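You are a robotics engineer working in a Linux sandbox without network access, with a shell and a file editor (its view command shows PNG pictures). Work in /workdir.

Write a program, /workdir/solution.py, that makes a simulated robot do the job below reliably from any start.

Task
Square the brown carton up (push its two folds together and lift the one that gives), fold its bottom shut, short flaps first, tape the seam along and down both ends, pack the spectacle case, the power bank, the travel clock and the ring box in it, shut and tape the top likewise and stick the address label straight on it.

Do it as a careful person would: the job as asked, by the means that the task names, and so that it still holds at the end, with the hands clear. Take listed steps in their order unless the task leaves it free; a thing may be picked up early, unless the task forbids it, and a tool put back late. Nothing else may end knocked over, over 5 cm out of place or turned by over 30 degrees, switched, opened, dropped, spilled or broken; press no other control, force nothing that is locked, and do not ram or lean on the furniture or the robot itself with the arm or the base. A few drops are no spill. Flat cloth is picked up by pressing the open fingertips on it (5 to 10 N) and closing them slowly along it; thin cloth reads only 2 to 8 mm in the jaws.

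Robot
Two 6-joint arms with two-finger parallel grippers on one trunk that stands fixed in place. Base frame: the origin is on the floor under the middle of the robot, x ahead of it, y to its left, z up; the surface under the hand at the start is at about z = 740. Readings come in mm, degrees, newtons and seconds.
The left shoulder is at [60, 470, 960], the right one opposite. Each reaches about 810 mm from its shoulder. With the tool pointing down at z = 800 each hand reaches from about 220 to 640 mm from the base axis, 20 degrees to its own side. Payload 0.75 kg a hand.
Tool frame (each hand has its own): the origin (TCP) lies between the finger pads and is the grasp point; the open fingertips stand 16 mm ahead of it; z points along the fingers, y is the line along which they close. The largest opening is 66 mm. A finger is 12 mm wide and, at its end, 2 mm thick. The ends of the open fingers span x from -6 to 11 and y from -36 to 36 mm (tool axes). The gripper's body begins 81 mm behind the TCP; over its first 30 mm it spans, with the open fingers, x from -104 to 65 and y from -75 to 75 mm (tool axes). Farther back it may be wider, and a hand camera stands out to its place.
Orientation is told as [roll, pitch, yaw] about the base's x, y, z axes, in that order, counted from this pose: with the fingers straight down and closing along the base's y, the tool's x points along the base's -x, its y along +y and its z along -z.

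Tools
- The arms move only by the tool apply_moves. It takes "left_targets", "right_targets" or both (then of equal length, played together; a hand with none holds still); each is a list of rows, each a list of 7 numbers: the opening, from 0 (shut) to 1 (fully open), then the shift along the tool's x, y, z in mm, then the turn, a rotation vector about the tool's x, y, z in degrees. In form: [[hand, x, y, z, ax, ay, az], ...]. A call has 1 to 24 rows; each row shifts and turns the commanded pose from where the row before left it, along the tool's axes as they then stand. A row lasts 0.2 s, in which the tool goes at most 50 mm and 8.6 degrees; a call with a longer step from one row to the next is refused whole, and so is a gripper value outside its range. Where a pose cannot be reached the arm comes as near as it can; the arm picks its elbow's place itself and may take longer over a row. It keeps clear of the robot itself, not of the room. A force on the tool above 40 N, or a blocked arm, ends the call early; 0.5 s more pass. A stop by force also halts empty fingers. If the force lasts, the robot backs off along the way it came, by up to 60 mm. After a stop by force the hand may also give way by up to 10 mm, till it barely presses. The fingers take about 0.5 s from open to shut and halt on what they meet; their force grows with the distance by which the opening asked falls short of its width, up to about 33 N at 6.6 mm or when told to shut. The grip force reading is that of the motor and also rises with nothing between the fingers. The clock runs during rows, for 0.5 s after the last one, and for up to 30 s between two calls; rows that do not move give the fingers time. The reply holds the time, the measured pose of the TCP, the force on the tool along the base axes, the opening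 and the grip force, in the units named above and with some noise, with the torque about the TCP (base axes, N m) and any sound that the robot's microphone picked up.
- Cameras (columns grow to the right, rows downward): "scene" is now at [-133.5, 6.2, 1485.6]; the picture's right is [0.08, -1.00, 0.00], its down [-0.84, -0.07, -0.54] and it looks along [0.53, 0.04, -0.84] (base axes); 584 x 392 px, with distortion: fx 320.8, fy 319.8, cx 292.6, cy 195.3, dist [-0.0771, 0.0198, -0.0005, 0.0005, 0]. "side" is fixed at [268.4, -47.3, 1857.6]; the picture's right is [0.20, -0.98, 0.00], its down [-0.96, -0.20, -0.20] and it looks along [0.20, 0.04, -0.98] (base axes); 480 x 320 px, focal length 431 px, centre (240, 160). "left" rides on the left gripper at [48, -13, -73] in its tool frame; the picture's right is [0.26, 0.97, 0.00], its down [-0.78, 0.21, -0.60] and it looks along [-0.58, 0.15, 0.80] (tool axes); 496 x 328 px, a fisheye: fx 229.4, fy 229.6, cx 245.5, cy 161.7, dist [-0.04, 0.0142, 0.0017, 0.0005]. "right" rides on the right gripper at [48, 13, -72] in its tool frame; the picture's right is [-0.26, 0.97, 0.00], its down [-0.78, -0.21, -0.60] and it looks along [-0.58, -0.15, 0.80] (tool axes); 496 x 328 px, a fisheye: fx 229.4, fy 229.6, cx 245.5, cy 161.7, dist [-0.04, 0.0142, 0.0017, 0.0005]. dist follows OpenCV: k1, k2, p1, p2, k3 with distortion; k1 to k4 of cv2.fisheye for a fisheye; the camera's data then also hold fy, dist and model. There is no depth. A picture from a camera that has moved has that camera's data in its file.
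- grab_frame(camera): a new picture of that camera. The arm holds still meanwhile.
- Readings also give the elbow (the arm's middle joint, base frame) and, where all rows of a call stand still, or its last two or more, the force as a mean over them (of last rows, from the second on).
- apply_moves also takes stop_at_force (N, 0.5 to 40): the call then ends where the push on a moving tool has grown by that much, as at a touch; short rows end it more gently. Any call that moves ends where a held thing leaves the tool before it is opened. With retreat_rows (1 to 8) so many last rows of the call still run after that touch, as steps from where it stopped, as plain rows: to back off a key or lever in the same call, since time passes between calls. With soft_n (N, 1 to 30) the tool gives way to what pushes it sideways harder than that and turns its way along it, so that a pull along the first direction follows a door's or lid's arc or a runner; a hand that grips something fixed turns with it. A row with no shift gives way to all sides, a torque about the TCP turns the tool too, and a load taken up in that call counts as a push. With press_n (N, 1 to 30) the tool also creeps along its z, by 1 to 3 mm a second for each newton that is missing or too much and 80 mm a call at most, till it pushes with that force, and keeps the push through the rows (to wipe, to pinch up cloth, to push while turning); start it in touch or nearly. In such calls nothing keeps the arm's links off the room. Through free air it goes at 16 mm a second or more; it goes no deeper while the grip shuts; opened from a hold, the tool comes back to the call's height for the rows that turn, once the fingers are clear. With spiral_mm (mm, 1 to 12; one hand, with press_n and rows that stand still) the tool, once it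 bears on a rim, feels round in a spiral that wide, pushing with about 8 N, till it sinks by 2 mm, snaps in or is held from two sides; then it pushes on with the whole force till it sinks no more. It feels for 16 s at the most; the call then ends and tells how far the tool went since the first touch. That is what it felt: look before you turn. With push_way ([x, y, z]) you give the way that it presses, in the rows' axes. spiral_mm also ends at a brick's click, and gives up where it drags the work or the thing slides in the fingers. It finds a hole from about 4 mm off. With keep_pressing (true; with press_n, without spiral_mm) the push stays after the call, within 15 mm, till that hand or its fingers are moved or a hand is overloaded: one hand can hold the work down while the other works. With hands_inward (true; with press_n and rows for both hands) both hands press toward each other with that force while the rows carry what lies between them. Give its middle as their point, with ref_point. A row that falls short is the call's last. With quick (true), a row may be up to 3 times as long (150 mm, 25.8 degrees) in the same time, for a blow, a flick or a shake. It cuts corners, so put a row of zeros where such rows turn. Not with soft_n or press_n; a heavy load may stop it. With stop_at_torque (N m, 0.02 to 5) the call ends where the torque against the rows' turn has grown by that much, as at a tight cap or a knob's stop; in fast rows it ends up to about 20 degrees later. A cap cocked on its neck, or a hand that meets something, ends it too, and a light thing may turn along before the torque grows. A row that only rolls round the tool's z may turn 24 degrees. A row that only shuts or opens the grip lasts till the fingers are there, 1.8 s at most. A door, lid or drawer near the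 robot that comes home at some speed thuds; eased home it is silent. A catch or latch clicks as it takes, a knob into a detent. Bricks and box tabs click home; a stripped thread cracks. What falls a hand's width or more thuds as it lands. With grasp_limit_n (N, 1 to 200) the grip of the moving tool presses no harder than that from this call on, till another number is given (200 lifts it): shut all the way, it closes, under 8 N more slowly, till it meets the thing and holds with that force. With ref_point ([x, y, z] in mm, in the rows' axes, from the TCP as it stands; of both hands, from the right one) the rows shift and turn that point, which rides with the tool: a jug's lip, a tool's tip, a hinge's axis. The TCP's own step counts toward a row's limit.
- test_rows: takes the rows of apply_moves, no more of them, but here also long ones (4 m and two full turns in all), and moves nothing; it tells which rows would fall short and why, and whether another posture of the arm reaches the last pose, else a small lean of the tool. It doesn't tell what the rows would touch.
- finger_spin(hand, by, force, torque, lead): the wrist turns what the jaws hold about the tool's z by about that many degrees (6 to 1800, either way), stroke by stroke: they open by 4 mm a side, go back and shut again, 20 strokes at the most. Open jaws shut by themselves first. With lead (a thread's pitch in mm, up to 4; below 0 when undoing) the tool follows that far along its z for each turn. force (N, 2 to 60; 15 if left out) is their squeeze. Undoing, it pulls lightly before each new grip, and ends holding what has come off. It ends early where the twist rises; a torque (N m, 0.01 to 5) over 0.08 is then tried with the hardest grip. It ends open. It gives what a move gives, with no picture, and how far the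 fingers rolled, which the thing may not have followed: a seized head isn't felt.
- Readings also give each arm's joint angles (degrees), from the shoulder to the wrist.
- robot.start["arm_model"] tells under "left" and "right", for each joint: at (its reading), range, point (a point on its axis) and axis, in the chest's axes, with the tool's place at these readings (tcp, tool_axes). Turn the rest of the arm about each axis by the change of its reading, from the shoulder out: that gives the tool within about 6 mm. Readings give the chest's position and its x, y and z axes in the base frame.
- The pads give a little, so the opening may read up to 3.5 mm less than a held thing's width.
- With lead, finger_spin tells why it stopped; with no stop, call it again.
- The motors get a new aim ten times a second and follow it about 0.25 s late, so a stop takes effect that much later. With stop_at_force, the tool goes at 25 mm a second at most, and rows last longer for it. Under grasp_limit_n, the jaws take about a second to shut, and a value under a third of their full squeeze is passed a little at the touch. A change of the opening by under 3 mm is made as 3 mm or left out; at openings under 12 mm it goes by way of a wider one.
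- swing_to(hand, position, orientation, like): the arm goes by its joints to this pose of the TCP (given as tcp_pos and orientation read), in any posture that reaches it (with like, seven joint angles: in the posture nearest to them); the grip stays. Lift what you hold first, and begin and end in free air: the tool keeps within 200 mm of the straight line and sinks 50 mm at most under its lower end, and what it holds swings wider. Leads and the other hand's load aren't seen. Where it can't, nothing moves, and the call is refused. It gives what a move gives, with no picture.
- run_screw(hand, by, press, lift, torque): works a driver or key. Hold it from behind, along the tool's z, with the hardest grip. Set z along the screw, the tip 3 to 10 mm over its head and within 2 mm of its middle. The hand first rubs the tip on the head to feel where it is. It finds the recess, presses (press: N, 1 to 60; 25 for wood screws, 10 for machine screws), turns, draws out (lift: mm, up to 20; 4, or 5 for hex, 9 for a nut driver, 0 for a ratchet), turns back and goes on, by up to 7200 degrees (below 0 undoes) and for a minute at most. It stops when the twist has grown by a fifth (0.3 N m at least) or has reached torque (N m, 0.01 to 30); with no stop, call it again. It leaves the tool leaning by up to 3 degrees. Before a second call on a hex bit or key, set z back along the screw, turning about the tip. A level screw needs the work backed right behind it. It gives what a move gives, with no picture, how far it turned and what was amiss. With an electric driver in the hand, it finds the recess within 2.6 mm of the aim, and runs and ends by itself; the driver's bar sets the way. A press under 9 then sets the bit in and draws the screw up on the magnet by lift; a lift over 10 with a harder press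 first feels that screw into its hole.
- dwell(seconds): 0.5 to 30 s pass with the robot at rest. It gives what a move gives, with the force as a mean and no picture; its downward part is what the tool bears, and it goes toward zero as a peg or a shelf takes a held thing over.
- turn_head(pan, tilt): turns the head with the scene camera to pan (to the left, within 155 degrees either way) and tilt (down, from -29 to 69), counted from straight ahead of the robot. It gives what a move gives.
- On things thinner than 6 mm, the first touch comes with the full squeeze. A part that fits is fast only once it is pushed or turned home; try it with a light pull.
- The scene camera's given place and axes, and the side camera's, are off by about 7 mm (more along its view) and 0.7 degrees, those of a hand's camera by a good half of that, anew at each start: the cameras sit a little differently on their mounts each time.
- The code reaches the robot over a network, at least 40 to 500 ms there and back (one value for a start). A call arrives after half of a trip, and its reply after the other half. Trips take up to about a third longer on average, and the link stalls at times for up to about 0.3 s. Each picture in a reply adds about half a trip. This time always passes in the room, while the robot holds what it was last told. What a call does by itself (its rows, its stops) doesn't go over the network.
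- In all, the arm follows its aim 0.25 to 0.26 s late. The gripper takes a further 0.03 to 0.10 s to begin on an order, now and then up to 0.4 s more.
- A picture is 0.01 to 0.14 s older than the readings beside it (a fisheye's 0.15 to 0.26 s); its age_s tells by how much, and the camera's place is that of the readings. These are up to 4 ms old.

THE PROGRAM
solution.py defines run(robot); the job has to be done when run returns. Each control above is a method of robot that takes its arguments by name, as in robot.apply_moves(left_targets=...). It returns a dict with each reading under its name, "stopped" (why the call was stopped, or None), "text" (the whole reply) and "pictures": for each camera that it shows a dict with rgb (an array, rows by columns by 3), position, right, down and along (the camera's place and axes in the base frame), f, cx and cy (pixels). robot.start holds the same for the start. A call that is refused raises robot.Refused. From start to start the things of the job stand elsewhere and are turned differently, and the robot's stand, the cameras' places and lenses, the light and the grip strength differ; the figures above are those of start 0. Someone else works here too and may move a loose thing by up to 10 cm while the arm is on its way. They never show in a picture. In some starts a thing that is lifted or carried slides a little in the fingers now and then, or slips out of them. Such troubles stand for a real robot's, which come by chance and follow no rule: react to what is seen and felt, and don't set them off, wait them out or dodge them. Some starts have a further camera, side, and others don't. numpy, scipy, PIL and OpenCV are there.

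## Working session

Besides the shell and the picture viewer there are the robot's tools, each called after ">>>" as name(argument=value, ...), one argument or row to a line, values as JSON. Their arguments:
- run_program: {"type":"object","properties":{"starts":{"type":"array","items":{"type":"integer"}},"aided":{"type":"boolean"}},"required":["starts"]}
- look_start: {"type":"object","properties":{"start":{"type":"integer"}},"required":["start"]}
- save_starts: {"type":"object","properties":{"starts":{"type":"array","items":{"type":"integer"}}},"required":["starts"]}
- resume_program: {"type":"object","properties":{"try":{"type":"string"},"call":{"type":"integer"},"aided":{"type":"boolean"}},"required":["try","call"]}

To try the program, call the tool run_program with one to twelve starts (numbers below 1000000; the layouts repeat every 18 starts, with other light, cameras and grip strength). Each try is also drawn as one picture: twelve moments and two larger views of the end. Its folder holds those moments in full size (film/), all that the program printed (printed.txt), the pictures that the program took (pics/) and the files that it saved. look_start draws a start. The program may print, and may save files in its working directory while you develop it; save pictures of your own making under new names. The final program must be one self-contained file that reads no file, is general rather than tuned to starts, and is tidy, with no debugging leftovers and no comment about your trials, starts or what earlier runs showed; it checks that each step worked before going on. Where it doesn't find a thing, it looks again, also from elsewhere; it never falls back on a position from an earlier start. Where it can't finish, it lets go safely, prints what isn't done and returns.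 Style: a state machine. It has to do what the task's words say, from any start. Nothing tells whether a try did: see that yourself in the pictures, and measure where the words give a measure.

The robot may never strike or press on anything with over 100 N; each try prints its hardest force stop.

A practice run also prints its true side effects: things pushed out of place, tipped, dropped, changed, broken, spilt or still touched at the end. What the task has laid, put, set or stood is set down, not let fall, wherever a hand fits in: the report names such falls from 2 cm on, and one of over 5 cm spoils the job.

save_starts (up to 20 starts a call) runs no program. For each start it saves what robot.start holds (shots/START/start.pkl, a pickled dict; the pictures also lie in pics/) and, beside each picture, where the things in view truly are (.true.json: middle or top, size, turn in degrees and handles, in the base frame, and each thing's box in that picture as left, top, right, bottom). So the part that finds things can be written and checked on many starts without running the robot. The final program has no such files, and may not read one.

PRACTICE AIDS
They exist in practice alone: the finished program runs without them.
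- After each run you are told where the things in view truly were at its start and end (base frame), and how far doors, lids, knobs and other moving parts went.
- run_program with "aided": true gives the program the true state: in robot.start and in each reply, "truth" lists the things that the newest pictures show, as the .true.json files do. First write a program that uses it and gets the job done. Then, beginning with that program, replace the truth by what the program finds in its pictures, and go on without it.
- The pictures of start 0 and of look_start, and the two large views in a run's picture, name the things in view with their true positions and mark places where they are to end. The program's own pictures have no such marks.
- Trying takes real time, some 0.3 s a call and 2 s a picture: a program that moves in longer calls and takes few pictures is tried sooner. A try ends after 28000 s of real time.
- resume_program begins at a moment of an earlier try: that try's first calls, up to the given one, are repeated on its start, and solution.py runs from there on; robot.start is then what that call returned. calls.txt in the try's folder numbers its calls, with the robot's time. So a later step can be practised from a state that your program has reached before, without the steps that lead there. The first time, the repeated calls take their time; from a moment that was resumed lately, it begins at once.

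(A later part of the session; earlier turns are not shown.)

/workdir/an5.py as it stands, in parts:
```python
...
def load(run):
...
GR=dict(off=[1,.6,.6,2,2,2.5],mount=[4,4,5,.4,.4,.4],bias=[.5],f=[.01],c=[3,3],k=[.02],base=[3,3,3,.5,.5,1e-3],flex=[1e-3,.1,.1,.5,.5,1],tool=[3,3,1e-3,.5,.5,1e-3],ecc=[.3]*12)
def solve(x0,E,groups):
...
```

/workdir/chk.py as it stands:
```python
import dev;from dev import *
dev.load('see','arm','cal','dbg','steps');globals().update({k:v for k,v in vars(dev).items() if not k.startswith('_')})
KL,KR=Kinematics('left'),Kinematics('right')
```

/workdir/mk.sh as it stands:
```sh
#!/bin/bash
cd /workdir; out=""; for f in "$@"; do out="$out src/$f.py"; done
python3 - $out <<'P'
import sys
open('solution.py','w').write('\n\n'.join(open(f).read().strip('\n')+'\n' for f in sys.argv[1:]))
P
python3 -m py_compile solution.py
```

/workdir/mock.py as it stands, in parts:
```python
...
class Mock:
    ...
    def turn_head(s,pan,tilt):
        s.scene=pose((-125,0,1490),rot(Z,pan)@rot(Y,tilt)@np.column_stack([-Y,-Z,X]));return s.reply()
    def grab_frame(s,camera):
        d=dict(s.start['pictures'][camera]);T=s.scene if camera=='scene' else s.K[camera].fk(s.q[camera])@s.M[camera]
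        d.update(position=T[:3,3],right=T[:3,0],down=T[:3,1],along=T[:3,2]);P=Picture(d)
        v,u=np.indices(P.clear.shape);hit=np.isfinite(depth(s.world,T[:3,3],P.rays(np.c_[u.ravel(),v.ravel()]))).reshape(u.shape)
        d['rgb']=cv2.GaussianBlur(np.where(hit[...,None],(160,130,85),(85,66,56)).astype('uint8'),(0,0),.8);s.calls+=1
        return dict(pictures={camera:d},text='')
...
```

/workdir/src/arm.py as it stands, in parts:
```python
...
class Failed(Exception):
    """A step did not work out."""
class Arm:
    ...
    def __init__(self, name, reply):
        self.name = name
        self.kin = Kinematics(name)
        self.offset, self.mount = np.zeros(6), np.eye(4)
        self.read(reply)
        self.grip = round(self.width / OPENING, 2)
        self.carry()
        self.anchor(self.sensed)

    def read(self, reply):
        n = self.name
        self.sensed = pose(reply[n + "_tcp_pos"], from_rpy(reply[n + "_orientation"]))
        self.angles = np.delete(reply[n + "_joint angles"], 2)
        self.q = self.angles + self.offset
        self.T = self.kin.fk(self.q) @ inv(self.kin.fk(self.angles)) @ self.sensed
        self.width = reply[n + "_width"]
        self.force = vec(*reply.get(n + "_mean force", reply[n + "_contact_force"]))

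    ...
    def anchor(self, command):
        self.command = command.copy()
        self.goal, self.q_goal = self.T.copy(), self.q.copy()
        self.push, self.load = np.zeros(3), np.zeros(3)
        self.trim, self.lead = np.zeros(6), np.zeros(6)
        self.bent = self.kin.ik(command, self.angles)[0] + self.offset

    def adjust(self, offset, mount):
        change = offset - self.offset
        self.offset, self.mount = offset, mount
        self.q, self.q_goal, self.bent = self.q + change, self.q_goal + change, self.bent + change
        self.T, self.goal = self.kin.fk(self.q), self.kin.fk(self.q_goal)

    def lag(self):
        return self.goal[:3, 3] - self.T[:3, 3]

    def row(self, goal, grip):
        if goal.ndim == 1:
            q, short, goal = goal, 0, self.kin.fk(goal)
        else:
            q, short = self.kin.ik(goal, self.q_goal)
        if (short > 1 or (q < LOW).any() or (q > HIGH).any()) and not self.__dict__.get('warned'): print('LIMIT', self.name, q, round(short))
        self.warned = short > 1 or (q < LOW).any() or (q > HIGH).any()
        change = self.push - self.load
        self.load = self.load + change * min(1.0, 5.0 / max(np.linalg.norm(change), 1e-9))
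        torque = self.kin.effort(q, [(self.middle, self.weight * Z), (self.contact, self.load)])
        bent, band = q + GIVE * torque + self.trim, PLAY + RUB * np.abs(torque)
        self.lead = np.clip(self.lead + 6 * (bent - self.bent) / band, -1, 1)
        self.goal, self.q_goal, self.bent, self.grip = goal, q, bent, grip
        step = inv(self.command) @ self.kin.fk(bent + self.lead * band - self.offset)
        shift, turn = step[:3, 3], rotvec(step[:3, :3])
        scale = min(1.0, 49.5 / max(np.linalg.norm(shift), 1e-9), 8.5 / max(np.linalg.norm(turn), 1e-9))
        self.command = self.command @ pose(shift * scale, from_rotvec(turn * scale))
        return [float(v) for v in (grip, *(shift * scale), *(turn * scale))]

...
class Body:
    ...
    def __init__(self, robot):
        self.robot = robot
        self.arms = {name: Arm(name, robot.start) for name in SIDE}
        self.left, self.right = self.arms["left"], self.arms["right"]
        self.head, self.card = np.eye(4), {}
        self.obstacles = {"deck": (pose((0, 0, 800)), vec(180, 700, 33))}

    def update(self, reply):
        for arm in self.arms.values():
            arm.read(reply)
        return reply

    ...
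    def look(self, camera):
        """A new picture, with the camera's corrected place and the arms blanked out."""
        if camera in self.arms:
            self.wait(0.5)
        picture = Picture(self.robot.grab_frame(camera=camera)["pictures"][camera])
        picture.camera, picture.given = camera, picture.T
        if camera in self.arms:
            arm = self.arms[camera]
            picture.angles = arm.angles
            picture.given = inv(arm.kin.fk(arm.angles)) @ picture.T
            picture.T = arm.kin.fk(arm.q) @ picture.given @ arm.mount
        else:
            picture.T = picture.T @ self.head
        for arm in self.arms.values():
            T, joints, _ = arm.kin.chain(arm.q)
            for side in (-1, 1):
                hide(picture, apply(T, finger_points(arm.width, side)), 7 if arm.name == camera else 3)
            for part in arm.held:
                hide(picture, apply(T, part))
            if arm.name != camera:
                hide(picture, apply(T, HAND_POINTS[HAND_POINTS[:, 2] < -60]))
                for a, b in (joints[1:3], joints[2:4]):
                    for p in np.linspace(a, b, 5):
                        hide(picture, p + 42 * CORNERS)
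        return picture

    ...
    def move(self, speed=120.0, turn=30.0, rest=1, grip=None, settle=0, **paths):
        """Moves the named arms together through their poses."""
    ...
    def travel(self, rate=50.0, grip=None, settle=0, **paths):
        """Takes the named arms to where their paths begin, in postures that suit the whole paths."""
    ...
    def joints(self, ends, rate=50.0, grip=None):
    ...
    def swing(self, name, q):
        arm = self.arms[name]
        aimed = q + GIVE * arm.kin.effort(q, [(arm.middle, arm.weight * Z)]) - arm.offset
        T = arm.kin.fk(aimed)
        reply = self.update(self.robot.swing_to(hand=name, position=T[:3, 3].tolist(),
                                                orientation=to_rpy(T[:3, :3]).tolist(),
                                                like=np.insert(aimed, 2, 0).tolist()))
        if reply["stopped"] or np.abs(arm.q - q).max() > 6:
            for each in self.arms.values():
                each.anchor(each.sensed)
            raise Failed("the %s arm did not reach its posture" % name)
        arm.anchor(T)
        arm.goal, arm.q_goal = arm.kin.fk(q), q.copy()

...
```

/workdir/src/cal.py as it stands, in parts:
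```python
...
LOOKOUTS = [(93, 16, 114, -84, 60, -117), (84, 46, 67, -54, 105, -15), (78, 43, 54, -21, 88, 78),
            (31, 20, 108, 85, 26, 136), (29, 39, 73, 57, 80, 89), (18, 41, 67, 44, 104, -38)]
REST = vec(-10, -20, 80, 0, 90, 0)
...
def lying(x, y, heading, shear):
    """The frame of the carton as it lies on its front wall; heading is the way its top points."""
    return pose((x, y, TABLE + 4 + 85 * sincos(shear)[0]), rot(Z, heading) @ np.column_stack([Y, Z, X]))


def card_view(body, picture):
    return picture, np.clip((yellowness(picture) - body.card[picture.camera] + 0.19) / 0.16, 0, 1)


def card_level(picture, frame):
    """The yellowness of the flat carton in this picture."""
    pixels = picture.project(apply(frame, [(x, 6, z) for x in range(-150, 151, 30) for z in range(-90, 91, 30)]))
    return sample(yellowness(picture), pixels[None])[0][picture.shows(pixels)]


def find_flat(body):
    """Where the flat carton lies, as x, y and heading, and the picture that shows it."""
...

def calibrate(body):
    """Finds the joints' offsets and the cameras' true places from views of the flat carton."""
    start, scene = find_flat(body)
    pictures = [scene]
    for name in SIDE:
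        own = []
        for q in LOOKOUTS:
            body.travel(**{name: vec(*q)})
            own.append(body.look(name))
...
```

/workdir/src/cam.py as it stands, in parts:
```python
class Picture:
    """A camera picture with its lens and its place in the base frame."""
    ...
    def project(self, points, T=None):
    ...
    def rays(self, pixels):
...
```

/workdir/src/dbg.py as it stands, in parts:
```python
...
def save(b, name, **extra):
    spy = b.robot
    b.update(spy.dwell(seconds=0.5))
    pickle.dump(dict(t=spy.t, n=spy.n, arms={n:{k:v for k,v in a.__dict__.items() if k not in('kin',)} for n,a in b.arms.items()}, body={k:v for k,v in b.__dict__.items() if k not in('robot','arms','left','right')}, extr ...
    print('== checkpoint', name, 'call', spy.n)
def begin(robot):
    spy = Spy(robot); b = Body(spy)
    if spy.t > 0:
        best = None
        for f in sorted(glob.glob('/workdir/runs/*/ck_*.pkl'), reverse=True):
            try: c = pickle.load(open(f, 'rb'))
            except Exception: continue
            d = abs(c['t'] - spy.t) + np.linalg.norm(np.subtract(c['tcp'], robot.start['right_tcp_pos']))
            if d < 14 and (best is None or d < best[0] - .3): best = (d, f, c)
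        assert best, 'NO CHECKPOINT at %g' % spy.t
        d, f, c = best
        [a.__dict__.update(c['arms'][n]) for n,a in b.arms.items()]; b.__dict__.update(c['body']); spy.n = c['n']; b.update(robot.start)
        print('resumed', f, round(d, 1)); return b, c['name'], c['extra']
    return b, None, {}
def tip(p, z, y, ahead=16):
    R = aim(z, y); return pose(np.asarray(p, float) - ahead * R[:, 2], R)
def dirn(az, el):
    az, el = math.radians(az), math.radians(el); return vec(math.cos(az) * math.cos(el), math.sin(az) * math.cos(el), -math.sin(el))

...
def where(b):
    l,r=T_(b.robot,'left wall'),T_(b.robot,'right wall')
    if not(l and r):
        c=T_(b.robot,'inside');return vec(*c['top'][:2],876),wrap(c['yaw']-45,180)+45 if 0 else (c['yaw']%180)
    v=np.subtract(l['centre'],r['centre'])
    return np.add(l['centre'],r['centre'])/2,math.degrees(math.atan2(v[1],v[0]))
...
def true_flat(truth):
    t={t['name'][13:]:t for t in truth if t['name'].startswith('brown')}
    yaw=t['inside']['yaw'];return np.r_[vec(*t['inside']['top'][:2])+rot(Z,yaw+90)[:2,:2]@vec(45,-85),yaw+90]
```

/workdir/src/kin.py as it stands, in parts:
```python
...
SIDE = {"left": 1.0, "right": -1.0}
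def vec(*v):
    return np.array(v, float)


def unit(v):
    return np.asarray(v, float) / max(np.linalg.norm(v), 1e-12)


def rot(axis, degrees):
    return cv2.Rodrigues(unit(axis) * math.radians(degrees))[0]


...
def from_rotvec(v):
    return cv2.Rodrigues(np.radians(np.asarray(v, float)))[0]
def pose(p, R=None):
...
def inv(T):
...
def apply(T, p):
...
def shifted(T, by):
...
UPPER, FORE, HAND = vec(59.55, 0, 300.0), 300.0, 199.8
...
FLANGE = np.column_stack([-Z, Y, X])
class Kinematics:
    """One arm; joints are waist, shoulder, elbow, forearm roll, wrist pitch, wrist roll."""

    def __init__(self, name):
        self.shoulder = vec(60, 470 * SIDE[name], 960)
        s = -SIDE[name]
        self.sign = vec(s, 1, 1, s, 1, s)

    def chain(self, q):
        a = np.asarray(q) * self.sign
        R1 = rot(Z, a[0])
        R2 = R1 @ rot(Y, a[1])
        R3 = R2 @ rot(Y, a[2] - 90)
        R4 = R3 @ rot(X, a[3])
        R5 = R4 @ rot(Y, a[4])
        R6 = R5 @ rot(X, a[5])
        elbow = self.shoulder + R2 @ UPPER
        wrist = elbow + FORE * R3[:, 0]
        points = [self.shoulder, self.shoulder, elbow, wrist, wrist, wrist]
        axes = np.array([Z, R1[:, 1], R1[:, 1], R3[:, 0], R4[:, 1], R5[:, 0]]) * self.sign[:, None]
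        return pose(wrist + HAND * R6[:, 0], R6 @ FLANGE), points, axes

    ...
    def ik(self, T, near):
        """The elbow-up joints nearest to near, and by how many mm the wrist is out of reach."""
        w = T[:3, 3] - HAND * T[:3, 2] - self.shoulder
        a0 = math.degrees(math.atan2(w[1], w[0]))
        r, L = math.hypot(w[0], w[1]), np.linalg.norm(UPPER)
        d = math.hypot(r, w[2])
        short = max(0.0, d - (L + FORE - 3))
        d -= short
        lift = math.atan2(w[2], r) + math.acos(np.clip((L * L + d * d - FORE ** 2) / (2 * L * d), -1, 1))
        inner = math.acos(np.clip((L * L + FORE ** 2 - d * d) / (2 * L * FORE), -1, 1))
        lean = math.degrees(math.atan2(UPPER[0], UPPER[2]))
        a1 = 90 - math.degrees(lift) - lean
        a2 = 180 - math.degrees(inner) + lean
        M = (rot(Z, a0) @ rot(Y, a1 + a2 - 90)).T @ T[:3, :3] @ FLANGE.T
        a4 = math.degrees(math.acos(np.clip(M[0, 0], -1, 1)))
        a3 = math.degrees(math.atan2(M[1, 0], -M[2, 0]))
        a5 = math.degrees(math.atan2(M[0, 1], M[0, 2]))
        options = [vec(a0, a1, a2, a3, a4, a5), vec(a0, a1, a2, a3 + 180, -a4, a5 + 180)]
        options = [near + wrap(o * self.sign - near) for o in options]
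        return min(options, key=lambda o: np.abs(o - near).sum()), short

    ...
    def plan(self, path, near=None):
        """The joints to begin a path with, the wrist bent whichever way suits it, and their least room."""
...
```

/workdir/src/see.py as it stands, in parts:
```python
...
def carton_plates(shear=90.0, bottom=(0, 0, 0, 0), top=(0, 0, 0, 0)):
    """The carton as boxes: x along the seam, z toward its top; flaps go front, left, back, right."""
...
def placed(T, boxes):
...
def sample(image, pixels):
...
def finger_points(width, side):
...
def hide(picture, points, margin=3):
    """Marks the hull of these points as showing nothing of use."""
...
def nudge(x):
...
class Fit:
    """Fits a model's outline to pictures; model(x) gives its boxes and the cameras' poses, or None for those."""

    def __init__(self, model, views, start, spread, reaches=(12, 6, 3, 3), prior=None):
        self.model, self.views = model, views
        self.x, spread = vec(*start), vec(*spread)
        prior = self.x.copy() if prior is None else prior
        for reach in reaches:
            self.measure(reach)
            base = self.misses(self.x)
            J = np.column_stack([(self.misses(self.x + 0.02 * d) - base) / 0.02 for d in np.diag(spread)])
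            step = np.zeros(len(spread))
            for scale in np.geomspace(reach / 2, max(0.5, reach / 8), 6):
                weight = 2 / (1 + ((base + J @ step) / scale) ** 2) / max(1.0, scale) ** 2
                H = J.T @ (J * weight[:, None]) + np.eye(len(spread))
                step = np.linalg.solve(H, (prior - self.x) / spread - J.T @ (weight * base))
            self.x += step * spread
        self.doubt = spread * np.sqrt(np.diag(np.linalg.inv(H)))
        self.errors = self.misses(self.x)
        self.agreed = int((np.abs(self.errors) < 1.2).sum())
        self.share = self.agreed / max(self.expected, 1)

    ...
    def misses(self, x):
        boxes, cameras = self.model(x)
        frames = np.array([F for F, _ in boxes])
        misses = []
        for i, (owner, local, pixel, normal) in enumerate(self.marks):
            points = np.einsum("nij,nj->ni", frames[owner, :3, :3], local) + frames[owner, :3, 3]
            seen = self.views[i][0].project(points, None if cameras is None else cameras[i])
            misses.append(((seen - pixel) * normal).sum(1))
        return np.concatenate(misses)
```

View /workdir/v/m.png

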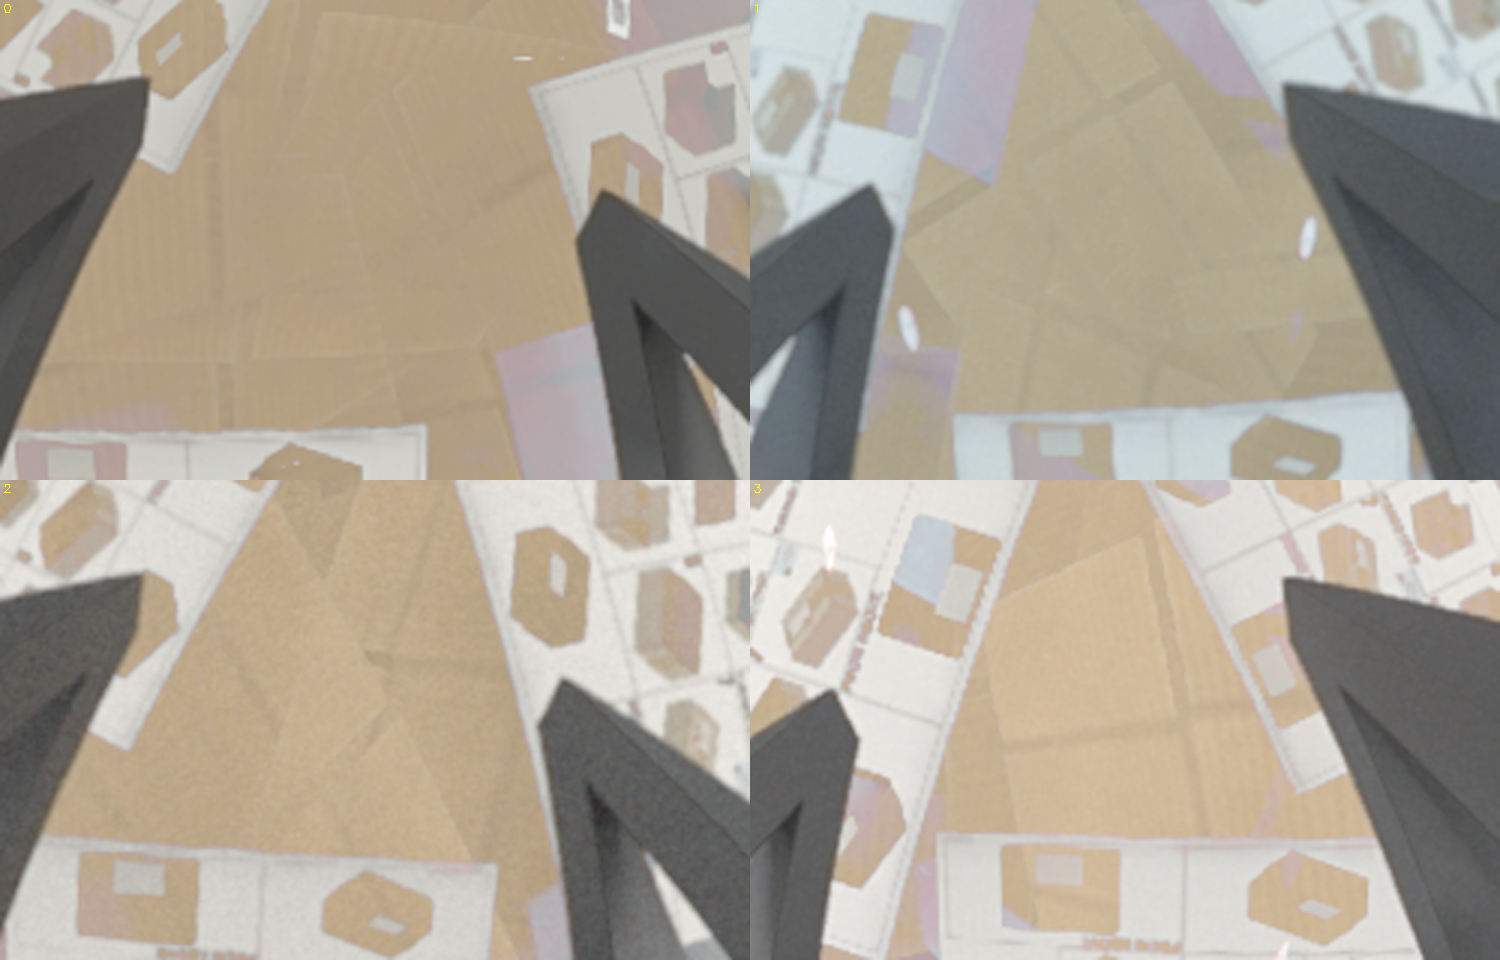

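```bash
cd /workdir && cat > an6.py <<'E'
from chk import *
import json
def corner(pictures,M,side,tip=(6,34,16)):
    P=pictures[0];grey=np.max([p.rgb for p in pictures],axis=0).mean(2).astype(np.float32)
    at,on=P.project([vec(tip[0],side*tip[1],tip[2]),vec(tip[0]+2,side*tip[1],tip[2]+4)],M)
    grid=at+np.stack(np.meshgrid(*[np.arange(-25,25,.25)]*2),-1)
    patch=sample(grey,grid).astype(np.uint8)
    dark=np.percentile(patch,3);lvl=(dark+np.median(patch[patch>dark+25]))/2
    pts=grid[patch<lvl];d=pts@unit(on-at);return pts[d>d.max()-.5].mean(0),at
obs=[]
for run in('054_start10','054_start16'):
    D=pickle.load(open(f'runs/{run}/cal.pkl','rb'))['log']
    for n,m in zip(SIDE,{'054_start10':([-1.05,1.51,-1.6,.14,.12,.2],[4.25,1.4,-7.53,-.31,-.56,-.17]),'054_start16':([.41,1.5,-5.26,0,-.18,-.09],[6.38,-3.47,4.75,-.28,-.12,-.18])}[run]):
        E=[d for d in D if d['arm']==n];Ps=[Picture(d['pic']) for d in E];M=inv(E[0]['T'])@Ps[0].T
        for side in(-1,1):
            c,at=corner(Ps[::4],M,side);T=M@nudge(vec(*m));Ps[0].T=T;r=Ps[0].rays(c)[0];o=T[:3,3]
            print(run,n,side,c,at,'at z=16',o+r*(16-o[2])/r[2])
E
python3 an6.py
```

```text
054_start10 left -1 [149.6  78.9] [170.3 103.9] at z=16 [ 14.8 -46.1  16. ]
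054_start10 left 1 [330.5 133. ] [318.3 138.6] at z=16 [ 9.3 39.1 16. ]
054_start10 right -1 [169.5 131.1] [172.  139.2] at z=16 [  9.2 -33.5  16. ]
054_start10 right 1 [308.4  97.4] [318.6 104.6] at z=16 [ 9.1 35.  16. ]
054_start16 left -1 [175.8 100.9] [174.1 104.1] at z=16 [  7.2 -35.   16. ]
054_start16 left 1 [317.5 136. ] [321.2 139. ] at z=16 [ 6.5 33.6 16. ]
054_start16 right -1 [156.5 139.5] [171.6 139.5] at z=16 [  8.6 -32.3  16. ]
054_start16 right 1 [308.3 102.1] [318.4 104.8] at z=16 [ 8.8 34.4 16. ]
```

```bash
cd /workdir && cat > an7.py <<'E'
from an5 import *
S=[load(r) for r in('054_start10','054_start16')]
def fk(K,q,g,o):
    a=(q+o['flex']*g+o['play']*np.tanh(g/.05))*K.sign;s=-K.sign[0]
    R1=rot(Z,a[0]);R2=R1@rot(Y,a[1]);R3=R2@rot(Y,a[2]-90);R6=R3@rot(X,a[3])@rot(Y,a[4])@rot(X,a[5]);l=o['link']
    return pose(K.shoulder+l[:3]*vec(1,s,1)+R1@vec(l[3],l[4]*s,0)+R2@(UPPER+vec(l[5],0,l[6]))+R3@vec(FORE+l[7],0,l[8])+HAND*R6[:,0],R6@FLANGE)
SH=dict(link=[3]*9,flex=[1e-3,.1,.1,.5,.5,1],play=[1e-4,1e-4,1e-4,.3,.3,.3],size=[.005,.005,1],rad=[.01,.02,.02])
def go(shared,own):
    n=sum(len(GR[g]) for g in own)
    sig=np.r_[np.tile(np.r_[20,20,3,np.tile(np.concatenate([GR[g] for g in own]),2)],2),np.concatenate([SH[g] for g in shared]+[[]])]
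    def un(v,gs,T):
        o={g:np.zeros(len(s)) for g,s in T.items()}
        for g in gs:o[g]=v[:len(T[g])];v=v[len(T[g]):]
        return o
    def res(X_):
      sh=un(X_[2*(3+2*n):],shared,SH);out=[]
      for i,(x0,E) in enumerate(S):
        x=X_[i*(3+2*n):];F=lying(*(x0+x[:3]),2);U=[un(x[3:],own,GR),un(x[3+n:],own,GR)]
        for d in E:
            o=U[d['arm']=='right'];K=d['K'];B=pose(K.shoulder)
            T=B@nudge(o['base'])@inv(B)@fk(K,d['qq']+o['off'],d['g'],sh)@d['M']@nudge(o['mount'])
            P=d['P'];L=d['L'][::2];u=P.project(apply(F,L*vec(1+sh['size'][0],1,1+sh['size'][1])+sh['size'][2]*Y),T)-P.centre;r2=(u**2).sum(1)[:,None]/230**2
            u=u*(1+sh['rad'][0]+sh['rad'][1]*r2+sh['rad'][2]*r2**2)+P.centre
            out.append(((u-d['px'][::2])*d['n'][::2]).sum(1)+o['bias'])
      return np.concatenate(out)
    r=least_squares(lambda x:np.r_[res(x),x/sig*.5],np.zeros(len(sig)),loss='soft_l1',f_scale=.7,x_scale=sig,max_nfev=7)
    np.set_printoptions(precision=3);print(shared,own[2:],'rms %.3f'%res(r.x).std(),r.x[:3],r.x[3+2*n:][:3],r.x[2*(3+2*n):],flush=True)
for sh in([],['link'],['flex'],['play'],['size'],['rad']): go(sh,['off','mount','bias'])
go(['link','flex','play','size','rad'],['off','mount','bias'])
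print(np.concatenate([d['fit']['e'][abs(d['fit']['e'])<.6] for d in S[0][1]+S[1][1]]).std())
E
time OMP_NUM_THREADS=1 python3 an7.py
```

```text
[] ['bias'] rms 0.719 [-1.376  4.152  0.556] [ 1.068 -3.701 -0.759] []
['link'] ['bias'] rms 0.693 [-1.809  4.211  0.559] [ 0.716 -4.274 -0.777] [ 0.025  0.988 -0.604 -0.28   0.317 -0.604  0.119  0.442 -0.377]
['flex'] ['bias'] rms 0.695 [-1.651  4.409  0.532] [ 0.737 -3.64  -0.795] [ 0.    -0.003  0.029  0.059  0.071 -0.005]
['play'] ['bias'] rms 0.713 [-1.329  4.019  0.597] [ 1.1   -3.795 -0.75 ] [-0.     0.     0.     0.012  0.032 -0.006]
['size'] ['bias'] rms 0.699 [-1.348  4.194  0.565] [ 1.056 -3.688 -0.699] [-0.002  0.002  0.107]
['rad'] ['bias'] rms 0.718 [-1.801  4.471  0.554] [ 0.874 -3.759 -0.724] [-0.    -0.005 -0.004]
['link', 'flex', 'play', 'size', 'rad'] ['bias'] rms 0.639 [-1.978  4.424  0.558] [ 0.393 -3.712 -0.732] [ 0.036  0.527 -0.368 -0.174  0.305 -0.402  0.014  0.219 -0.298  0.    -0.002  0.021 -0.007  0.014 -0.01  -0.     0.     0.     0.     0.014 -0.016 -0.002  0.002  0.041 -0.    -0.004 -0.003]
0.2131618728140607
real	0m29.483s
user	0m28.815s
sys	0m0.265s
```

```bash
cd /workdir && python3 - <<'E'
s=open('an7.py').read()
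s=s.replace("    r=least_squares(lambda x:np.r_[res(x),x/sig*.5],np.zeros(len(sig)),loss='soft_l1',f_scale=.7,x_scale=sig,max_nfev=7)\n","""    class r: x=np.zeros(len(sig))
    for it in range(3):
        e=res(r.x);J=np.column_stack([(res(r.x+.01*d)-e)/.01 for d in np.diag(sig)]);r.x=r.x+sig*np.linalg.solve(J.T@J+.5*np.eye(len(sig)),-J.T@e-.5*r.x/sig)
""")
s=s.replace("print(np.concatenate([d['fit']","go([],['off','mount','bias','base']);go([],['off','mount','bias','base','flex','f','c','k']);print(np.concatenate([d['fit']")
open('an7.py','w').write(s)
E
time OMP_NUM_THREADS=1 python3 an7.py
```

```text
[] ['bias'] rms 0.513 [-0.85   5.152  0.464] [-1.114 -3.77  -1.161] []
['link'] ['bias'] rms 0.490 [-0.256  4.476  0.5  ] [-0.609 -4.301 -1.162] [-0.132  2.214 -1.349 -1.771  0.546 -0.484  2.101  1.421  0.082]
['flex'] ['bias'] rms 0.506 [-0.179  5.464  0.466] [ 0.054 -4.02  -1.191] [ 0.    -0.008 -0.046 -0.215 -0.086 -1.089]
['play'] ['bias'] rms 0.510 [-0.702  5.263  0.471] [-0.714 -3.824 -1.188] [ 0.     0.     0.    -0.034 -0.003 -0.107]
['size'] ['bias'] rms 0.459 [-1.266  4.718  0.449] [-1.601 -3.631 -1.044] [-0.002  0.005  1.094]
['rad'] ['bias'] rms 0.509 [-0.984  5.318  0.449] [-1.363 -3.752 -1.133] [ 0.001 -0.006  0.   ]
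['link', 'flex', 'play', 'size', 'rad'] ['bias'] rms 0.427 [-1.83   4.96   0.476] [-1.831 -3.909 -1.037] [ 0.087  0.225 -2.224 -1.101 -0.221  0.306  0.555 -0.368  0.279  0.    -0.015 -0.025 -0.163 -0.138 -0.09   0.     0.     0.    -0.023 -0.014 -0.11  -0.001  0.007  0.249  0.014 -0.01   0.004]
[] ['bias', 'base'] rms 0.442 [-2.471  2.943  0.395] [ 0.798 -3.066 -1.114] []
[] ['bias', 'base', 'flex', 'f', 'c', 'k'] rms 0.442 [-2.471  2.943  0.395] [ 0.798 -3.066 -1.114] []
0.2131618728140607
real	0m20.296s
user	0m19.821s
sys	0m0.225s
```

```bash
cd /workdir && python3 - <<'E'
s=open('src/kin.py').read()
s=s.replace('''    def __init__(self, name):
        self.shoulder = vec(60, 470 * SIDE[name], 960)
''','''    def __init__(self, name, error=(0, 0, 0, 0, 0)):
        self.shoulder = vec(60, 470 * SIDE[name], 960) + error[:3]
        self.tilt = from_rotvec((*error[3:], 0))
''').replace("R1 = rot(Z, a[0])","R1 = self.tilt @ rot(Z, a[0])").replace("np.array([Z, R1[:, 1]","np.array([R1[:, 2], R1[:, 1]")
s=s.replace("w = T[:3, 3] - HAND * T[:3, 2] - self.shoulder\n","w = (T[:3, 3] - HAND * T[:3, 2] - self.shoulder) @ self.tilt\n").replace("M = (rot(Z, a0) @","M = (self.tilt @ rot(Z, a0) @")
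open('src/kin.py','w').write(s)
s=open('src/arm.py').read()
s=s.replace("self.kin = Kinematics(name)","self.kin = self.nominal = Kinematics(name)")
s=s.replace("inv(self.kin.fk(self.angles))","inv(self.nominal.fk(self.angles))").replace("self.kin.ik(command, self.angles)","self.nominal.ik(command, self.angles)")
s=s.replace("self.kin.fk(bent + self.lead","self.nominal.fk(bent + self.lead").replace("inv(arm.kin.fk(arm.angles))","inv(arm.nominal.fk(arm.angles))").replace("T = arm.kin.fk(aimed)","T = arm.nominal.fk(aimed)")
s=s.replace('''    def adjust(self, offset, mount):
        change = offset - self.offset
        self.offset, self.mount = offset, mount
''','''    def adjust(self, errors):
        """Takes over the errors of the six joints, of the camera's mount and of the arm's base."""
        change = errors[:6] - self.offset
        self.offset, self.mount, self.kin = errors[:6], nudge(errors[6:12]), Kinematics(self.name, errors[12:17])
''')
open('src/arm.py','w').write(s)
s=open('src/see.py').read()
s=s.replace("reaches=(12, 6, 3, 3), prior=None):\n        self.model, self.views = model, views","reaches=(12, 6, 3, 3), extra=lambda x: []):\n        self.model, self.views, self.extra = model, views, extra")
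s=s.replace("        prior = self.x.copy() if prior is None else prior\n","        prior = self.x.copy()\n").replace("        misses = []\n","        misses = [self.extra(x)]\n")
open('src/see.py','w').write(s)
s=open('src/cal.py').read()
a=s.index('def calibrate');s=s[:a]+'''def fingertip(pictures, side):
    """The pixel of a fingertip's corner, which stays dark in all pictures of its hand's camera."""
    first, corner = pictures[0], FINGER_CORNER * (1, side, 1)
    expected, beyond = first.project([corner, corner + (2, 0, 4)], first.given)
    grid = expected + np.stack(np.meshgrid(*[np.arange(-25, 25, 0.25)] * 2), -1)
    patch = sample(np.max([p.rgb[..., 0] for p in pictures], axis=0).astype(np.float32), grid)
    dark = grid[patch < np.percentile(patch, (3, 60)) @ (0.7, 0.3)]
    ahead = dark @ unit(beyond - expected)
    return dark[ahead > ahead.max() - 0.5].mean(0)


def calibrate(body):
    """Finds the arms' and the cameras' errors from views of the flat carton and of the fingertips."""
    start, scene = find_flat(body)
    pictures = {name: [] for name in SIDE}
    for name, own in pictures.items():
        for q in LOOKOUTS:
            body.travel(**{name: vec(*q)})
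            own.append(body.look(name))
        body.travel(**{name: REST})
        body.card[name] = np.percentile(np.concatenate([card_level(p, lying(*start, 2)) for p in own]), 55)
    if np.abs(find_flat(body)[0] - start).max() > 2:
        raise Failed("the carton was moved meanwhile")
    plates, first = carton_plates(2), {"left": 9, "right": 26}
    tips = {name: [fingertip(own, side) for side in (-1, 1)] for name, own in pictures.items()}

    def model(x):
        cameras = [scene.given @ nudge(x[3:9])]
        for name, own in pictures.items():
            errors = x[first[name]:]
            kin = Kinematics(name, errors[12:17])
            cameras += [kin.fk(p.angles + errors[:6]) @ p.given @ nudge(errors[6:12]) for p in own]
        return placed(shifted(lying(*x[:3], 2), 0.7 * Z), plates), cameras

    def tip_misses(x):
        return np.tile([own[0].project(FINGER_CORNER * [(1, -1, 1), (1, 1, 1)],
                                       own[0].given @ nudge(x[first[name] + 6:])) - tips[name]
                        for name, own in pictures.items()], 3).ravel()

    arm_spread = [0.7, 0.4, 0.4, 2, 2, 2.5, 4, 4, 5, 0.3, 0.3, 0.3, 1, 1, 1, 0.15, 0.15]
    fit = Fit(model, [card_view(body, p) for p in [scene] + pictures["left"] + pictures["right"]],
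              np.r_[start, np.zeros(40)], [20, 20, 3, 7, 7, 10, 0.7, 0.7, 0.7] + 2 * arm_spread,
              (32, 32, 20, 12, 6, 3, 3), tip_misses)
    print('cal', round(fit.share, 2), np.median(np.abs(fit.errors)).round(2), fit.x[:3], fit.x[3:9], '\\n', fit.x[9:26], '\\n', fit.x[26:], '\\n', tip_misses(fit.x).reshape(4, 6)[:, :2].ravel())
    if fit.share < 0.6:
        raise Failed("the views of the carton do not agree")
    body.head = nudge(fit.x[3:9])
    for name, arm in body.arms.items():
        arm.adjust(fit.x[first[name]:])
    return fit.x[:3]
'''
s=s.replace("REST = ","FINGER_CORNER = vec(8.5, 34, 16)\nREST = ")
open('src/cal.py','w').write(s)
s=open('src/dbg.py').read()
s=s.replace("if k not in('kin',)}","if k not in('kin','nominal')}|{'kin_':a.kin.__dict__}")
s=s.replace("b.__dict__.update(c['body']);","[(setattr(a,'kin',Kinematics(n)),a.kin.__dict__.update(a.kin_)) for n,a in b.arms.items()]; b.__dict__.update(c['body']);")
open('src/dbg.py','w').write(s)
E
cat > src/e26.py <<'E'
def run(robot):
    b,ck,ex=begin(robot);L,R=b.left,b.right
    np.set_printoptions(precision=2)
    b.obstacles['table']=(pose((500,0,770)),vec(500,700,60))
    b.robot.turn_head(pan=0,tilt=50)
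    b.joints({n:REST for n in SIDE})
    for n in SIDE: b.swing(n,REST)
    x=calibrate(b);print('err',x-true_flat(robot.start['truth']))
    save(b,'cal',flat=x)
    F=lying(*x,2)
    for A in(L,R):
        s=SIDE[A.name];out=[]
        for loc,az,el in(((-85,8,0),0,90),((-85,8,-30),-60*s,55),((-85,8,30),40*s,65),((-150,8,0),-90*s,40)):
            p=apply(F,loc);p[2]=753.9;z=dirn(az,el)
            T=lambda h:tip(p+h*Z,z,np.cross(Z,dirn(az,0)))
            if A.kin.plan([T(40),T(0)])[1]<8: continue
            b.travel(grip=0,**{A.name:[T(40),T(0)]});b.move(**{A.name:T(14)},speed=40);free=A.lag()
            b.move(**{A.name:T(-5)},speed=20,rest=2)
            low=min(apply(A.T,(x_,0,16))[2] for x_ in(-6,8.5))
            out.append((free.round(1).tolist(),float((low-753.9).round(1))));b.move(**{A.name:T(60)})
        print(A.name,out);b.travel(**{A.name:REST})
E
./mk.sh kin cam see arm cal dbg e26; python3 mock.py 2
```

```text
Traceback (most recent call last):
  File "/workdir/mock.py", line 41, in <module>
    m=Mock(int(sys.argv[1]) if sys.argv[1:] else 10);G['run'](m);print('mock done t=%.0f calls=%d'%(m.t,m.calls))
                                                     ~~~~~~~~^^^
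  File "solution.py", line 873, in run
    x=calibrate(b);print('err',x-true_flat(robot.start['truth']))
  File "solution.py", line 749, in calibrate
    tips = {name: [fingertip(own, side) for side in (-1, 1)] for name, own in pictures.items()}
                   ~~~~~~~~~^^^^^^^^^^^
  File "solution.py", line 733, in fingertip
    return dark[ahead > ahead.max() - 0.5].mean(0)
                        ~~~~~~~~~^^
ValueError: zero-size array to reduction operation maximum which has no identity
```

```bash
cd /workdir && sed -i 's/dark = grid\[patch < np/dark = grid[patch <= np/; s/@ (0.7, 0.3)\]/@ (0.7, 0.3) + 0.5]/' src/cal.py && python3 - <<'E'
s=open('/workdir/mock.py').read()
s=s.replace("        d['rgb']=cv2.GaussianBlur(np.where(hit[...,None],(160,130,85),(85,66,56)).astype('uint8'),(0,0),.8)","""        im=np.where(hit[...,None],(160,130,85),(85,66,56)).astype('uint8')
        if camera in SIDE:
            for sd in(-1,1): hide(P,apply(s.K[camera].fk(s.q[camera]),finger_points(s.w[camera]-3,sd)-Z),0)
            im[P.clear==0]=25
        d['rgb']=cv2.GaussianBlur(im,(0,0),.8)""")
open('/workdir/mock.py','w').write(s)
E
./mk.sh kin cam see arm cal dbg e26; python3 mock.py 2
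```

```text
cal 1.0 0.07 [422.38 -62.09 -29.02] [ 0.28  0.3  -0.16  0.06 -0.01  0.01] 
 [-0.02  0.02 -0.01 -0.01  0.03  0.12  0.07  0.31 -0.19  0.03 -0.08  0.14  0.01 -0.13  0.22 -0.03 -0.02] 
 [-0.02  0.03  0.01  0.   -0.02  0.09 -0.11  0.23 -0.03  0.03  0.06 -0.08  0.    0.13  0.52  0.04 -0.03] 
 [-3.66 -0.07  3.39  1.31 -3.13  1.33  3.83 -0.  ]
err [ 0.23  0.07 -0.02]
== checkpoint cal call 51
left [([0.2, -0.5, 0.6], -10.0)]
TIGHT right [364, 1, -4]
TIGHT right [-2, 249, -6]
TIGHT right [2, 263, -11]
TIGHT right [-4, 258, -7]
right [([0.0, 0.0, 0.0], -5.0), ([0.4, 0.5, 0.4], -9.9), ([0.0, 0.0, 0.0], -8.9), ([0.1, 0.0, 0.0], -11.6)]
mock done t=181 calls=85
```

>>> run_program(
  starts=[10,16],
  aided=true,
)

```text
start 10: the program ran to its end; ended at 205 s after 85 calls; force stops 0; side effects: none; picture: runs/057_start10/film.png
truly, at the start (base frame, mm): brown carton middle [445.0, 45.0, 742.0], turned -90.0 degrees; spectacle case middle [487.0, 369.0, 757.0], turned -67.0 degrees; brown carton inside top [400.0, 45.0, 828.0], turned -90.0 degrees; power bank middle [599.0, 281.0, 751.0], turned -61.0 degrees; travel clock middle [296.0, 381.0, 753.0], turned -83.0 degrees; ring box middle [384.0, 406.0, 757.0], turned -53.0 degrees; address label middle [605.0, -410.0, 815.0], turned -90.0 degrees; brown carton front bottom flap middle [351.0, 45.0, 742.0], turned to 0.0 degrees (shut 90.0, open 0.0); brown carton back bottom flap middle [351.0, -125.0, 752.0], turned to 0.0 degrees (shut 90.0, open 0.0); brown carton left bottom flap middle [355.0, 80.0, 749.0], turned to 0.0 degrees (shut 90.0, open 0.0); brown carton left wall middle [445.0, 80.0, 749.0], turned to 2.0 degrees (shut 90.0, open 0.0); brown carton back wall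 middle [445.0, -125.0, 752.0], turned to 178.0 degrees (shut 90.0, open 0.0); brown carton front top flap middle [539.0, 45.0, 742.0], turned to 0.0 degrees (shut 90.0, open 0.0); brown carton left top flap middle [535.0, 80.0, 749.0], turned to 0.0 degrees (shut 90.0, open 0.0); brown carton back top flap middle [539.0, -125.0, 752.0], turned to 0.0 degrees (shut 90.0, open 0.0); red tape gun middle [411.0, -396.0, 769.0], turned 45.0 degrees
truly, at the end (base frame, mm): brown carton middle [446.0, 46.0, 742.0], turned -89.0 degrees; spectacle case middle [487.0, 369.0, 757.0], turned -67.0 degrees; brown carton inside top [401.0, 46.0, 828.0], turned -89.0 degrees; power bank middle [599.0, 281.0, 751.0], turned -61.0 degrees; travel clock middle [296.0, 381.0, 753.0], turned -83.0 degrees; ring box middle [384.0, 406.0, 757.0], turned -53.0 degrees; address label middle [605.0, -410.0, 815.0], turned -90.0 degrees
truly, parts that move: brown carton front bottom flap turns from 90 (shut) to 0 (open) degrees: 0 at the start, 0 to 0 on the way, -0 at the end; brown carton back bottom flap turns from 90 (shut) to 0 (open) degrees: 0 at the start, 0 to 0 on the way, 0 at the end; brown carton left bottom flap turns from 90 (shut) to 0 (open) degrees: 0 at the start, 0 to 0 on the way, 0 at the end; brown carton left wall turns from 90 (shut) to 0 (open) degrees: 2 at the start, 2 to 2 on the way, 2 at the end; brown carton back wall turns from 90 (shut) to 0 (open) degrees: 178 at the start, 178 to 178 on the way, 178 at the end; brown carton front top flap turns from 90 (shut) to 0 (open) degrees: 0 at the start, 0 to 0 on the way, 0 at the end; brown carton left top flap turns from 90 (shut) to 0 (open) degrees: 0 at the start, 0 to 0 on the way, 0 at the end;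 brown carton back top flap turns from 90 (shut) to 0 (open) degrees: 0 at the start, 0 to 0 on the way, 0 at the end
cal 0.93 0.25 [443.22 -37.12   0.4 ] [  1.29   5.46 -14.02   0.32  -0.06  -0.57] 
 [-1.19  0.05  0.28  1.95  2.21 -3.65 -3.54  1.22  0.62  0.07  0.24  0.11  0.33  0.62 -0.91 -0.08 -0.21] 
 [ 0.22  0.23  0.03  0.73 -0.43  0.93  3.23  1.91 -7.81 -0.34 -0.31 -0.21 -0.16 -0.59 -0.91  0.17 -0.13] 
 [-0.07  0.82 -3.93  0.05  0.42 -0.68 -1.31 -0.09]
err [-1.78  2.88  0.4 ]
== checkpoint cal call 51
left [([-0.8, 1.5, -2.8], -2.7)]
TIGHT right [362, 1, -4]
TIGHT right [3, 21, -3]
TIGHT right [3, 249, -11]
TIGHT right [-3, 246, -4]
right [([-0.6, 0.3, -1.6], -3.5), ([0.1, 1.4, 0.3], -3.5), ([-0.9, 0.2, -1.1], -3.4), ([0.4, 1.0, -0.8], -5.2)]

start 16: the program crashed; ended at 187 s after 71 calls; force stops 0; side effects: none; picture: runs/057_start16/film.png
truly, at the start (base frame, mm): brown carton middle [358.0, 44.0, 742.0], turned -73.0 degrees; spectacle case middle [378.0, 264.0, 757.0], turned -9.0 degrees; brown carton inside top [316.0, 31.0, 828.0], turned -73.0 degrees; power bank middle [550.0, 306.0, 751.0], turned -95.0 degrees; travel clock middle [504.0, 435.0, 753.0], turned 115.0 degrees; ring box middle [411.0, 352.0, 757.0], turned -120.0 degrees; address label middle [659.0, -383.0, 815.0], turned -85.0 degrees; brown carton front bottom flap middle [268.0, 17.0, 742.0], turned to 0.0 degrees (shut 90.0, open 0.0); brown carton left bottom flap middle [262.0, 52.0, 749.0], turned to 0.0 degrees (shut 90.0, open 0.0); brown carton left wall middle [348.0, 78.0, 749.0], turned to 2.0 degrees (shut 90.0, open 0.0); brown carton back bottom flap middle [317.0, -146.0, 752.0], turned to 0.0 degrees (shut 90.0, open 0.0); brown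 carton back wall middle [407.0, -119.0, 752.0], turned to 178.0 degrees (shut 90.0, open 0.0); brown carton left top flap middle [434.0, 104.0, 749.0], turned to 0.0 degrees (shut 90.0, open 0.0); brown carton front top flap middle [448.0, 71.0, 742.0], turned to 0.0 degrees (shut 90.0, open 0.0); brown carton back top flap middle [497.0, -92.0, 752.0], turned to 0.0 degrees (shut 90.0, open 0.0)
truly, at the end (base frame, mm): brown carton middle [362.0, 45.0, 742.0], turned -75.0 degrees; spectacle case middle [378.0, 264.0, 757.0], turned -9.0 degrees; brown carton inside top [319.0, 34.0, 828.0], turned -75.0 degrees; power bank middle [550.0, 306.0, 751.0], turned -95.0 degrees; travel clock middle [504.0, 435.0, 753.0], turned 115.0 degrees; ring box middle [411.0, 352.0, 757.0], turned -120.0 degrees; address label middle [659.0, -383.0, 815.0], turned -85.0 degrees
truly, parts that move: brown carton front bottom flap turns from 90 (shut) to 0 (open) degrees: 0 at the start, 0 to 0 on the way, 0 at the end; brown carton left bottom flap turns from 90 (shut) to 0 (open) degrees: 0 at the start, 0 to 0 on the way, 0 at the end; brown carton left wall turns from 90 (shut) to 0 (open) degrees: 2 at the start, 2 to 2 on the way, 2 at the end; brown carton back bottom flap turns from 90 (shut) to 0 (open) degrees: 0 at the start, 0 to 0 on the way, 0 at the end; brown carton back wall turns from 90 (shut) to 0 (open) degrees: 178 at the start, 178 to 178 on the way, 178 at the end; brown carton left top flap turns from 90 (shut) to 0 (open) degrees: 0 at the start, 0 to 0 on the way, 0 at the end; brown carton front top flap turns from 90 (shut) to 0 (open) degrees: 0 at the start, 0 to 0 on the way, -0 at the end; brown carton back top flap turns from 90 (shut)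 to 0 (open) degrees: 0 at the start, 0 to 0 on the way, 0 at the end
cal 0.95 0.26 [383.93 -40.29  16.16] [ 1.57  3.33  2.72 -0.05  0.03  0.71] 
 [ 0.78  0.09  0.09 -0.88 -1.6  -1.88  1.15 -0.86 -4.99 -0.33 -0.22 -0.31 -0.15 -0.86 -0.74  0.19 -0.42] 
 [-0.02  0.25  0.58 -2.17  0.27 -0.16  6.15 -3.2   2.7  -0.34 -0.14 -0.33  0.19  0.9  -0.    0.27 -0.21] 
 [-0.09  0.21  0.37  0.03  0.17 -1.29 -0.27 -0.39]
err [ 0.04 -3.16 -0.84]
== checkpoint cal call 51
left [([1.4, -0.1, 0.8], 0.9)]
TIGHT right [358, 1, -4]
TIGHT right [-2, 242, -8]
TIGHT right [3, 252, -11]
Traceback (most recent call last):
  File "solution.py", line 882, in run
    b.travel(grip=0,**{A.name:[T(40),T(0)]});b.move(**{A.name:T(14)},speed=40);free=A.lag()
    ~~~~~~~~^^^^^^^^^^^^^^^^^^^^^^^^^^^^^^^^
  File "solution.py", line 580, in travel
    self.swing(n, route[leg])
    ~~~~~~~~~~^^^^^^^^^^^^^^^
  File "solution.py", line 643, in swing
    reply = self.update(self.robot.swing_to(hand=name, position=T[:3, 3].tolist(),
                        ~~~~~~~~~~~~~~~~~~~^^^^^^^^^^^^^^^^^^^^^^^^^^^^^^^^^^^^^^^
  File "solution.py", line 786, in g
    r = f(**a); s.n += 1; s.t = r.get('t', s.t); s.truth = r.get('truth', s.truth); s.last = r
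Refused: it found no way there; nothing moved
```

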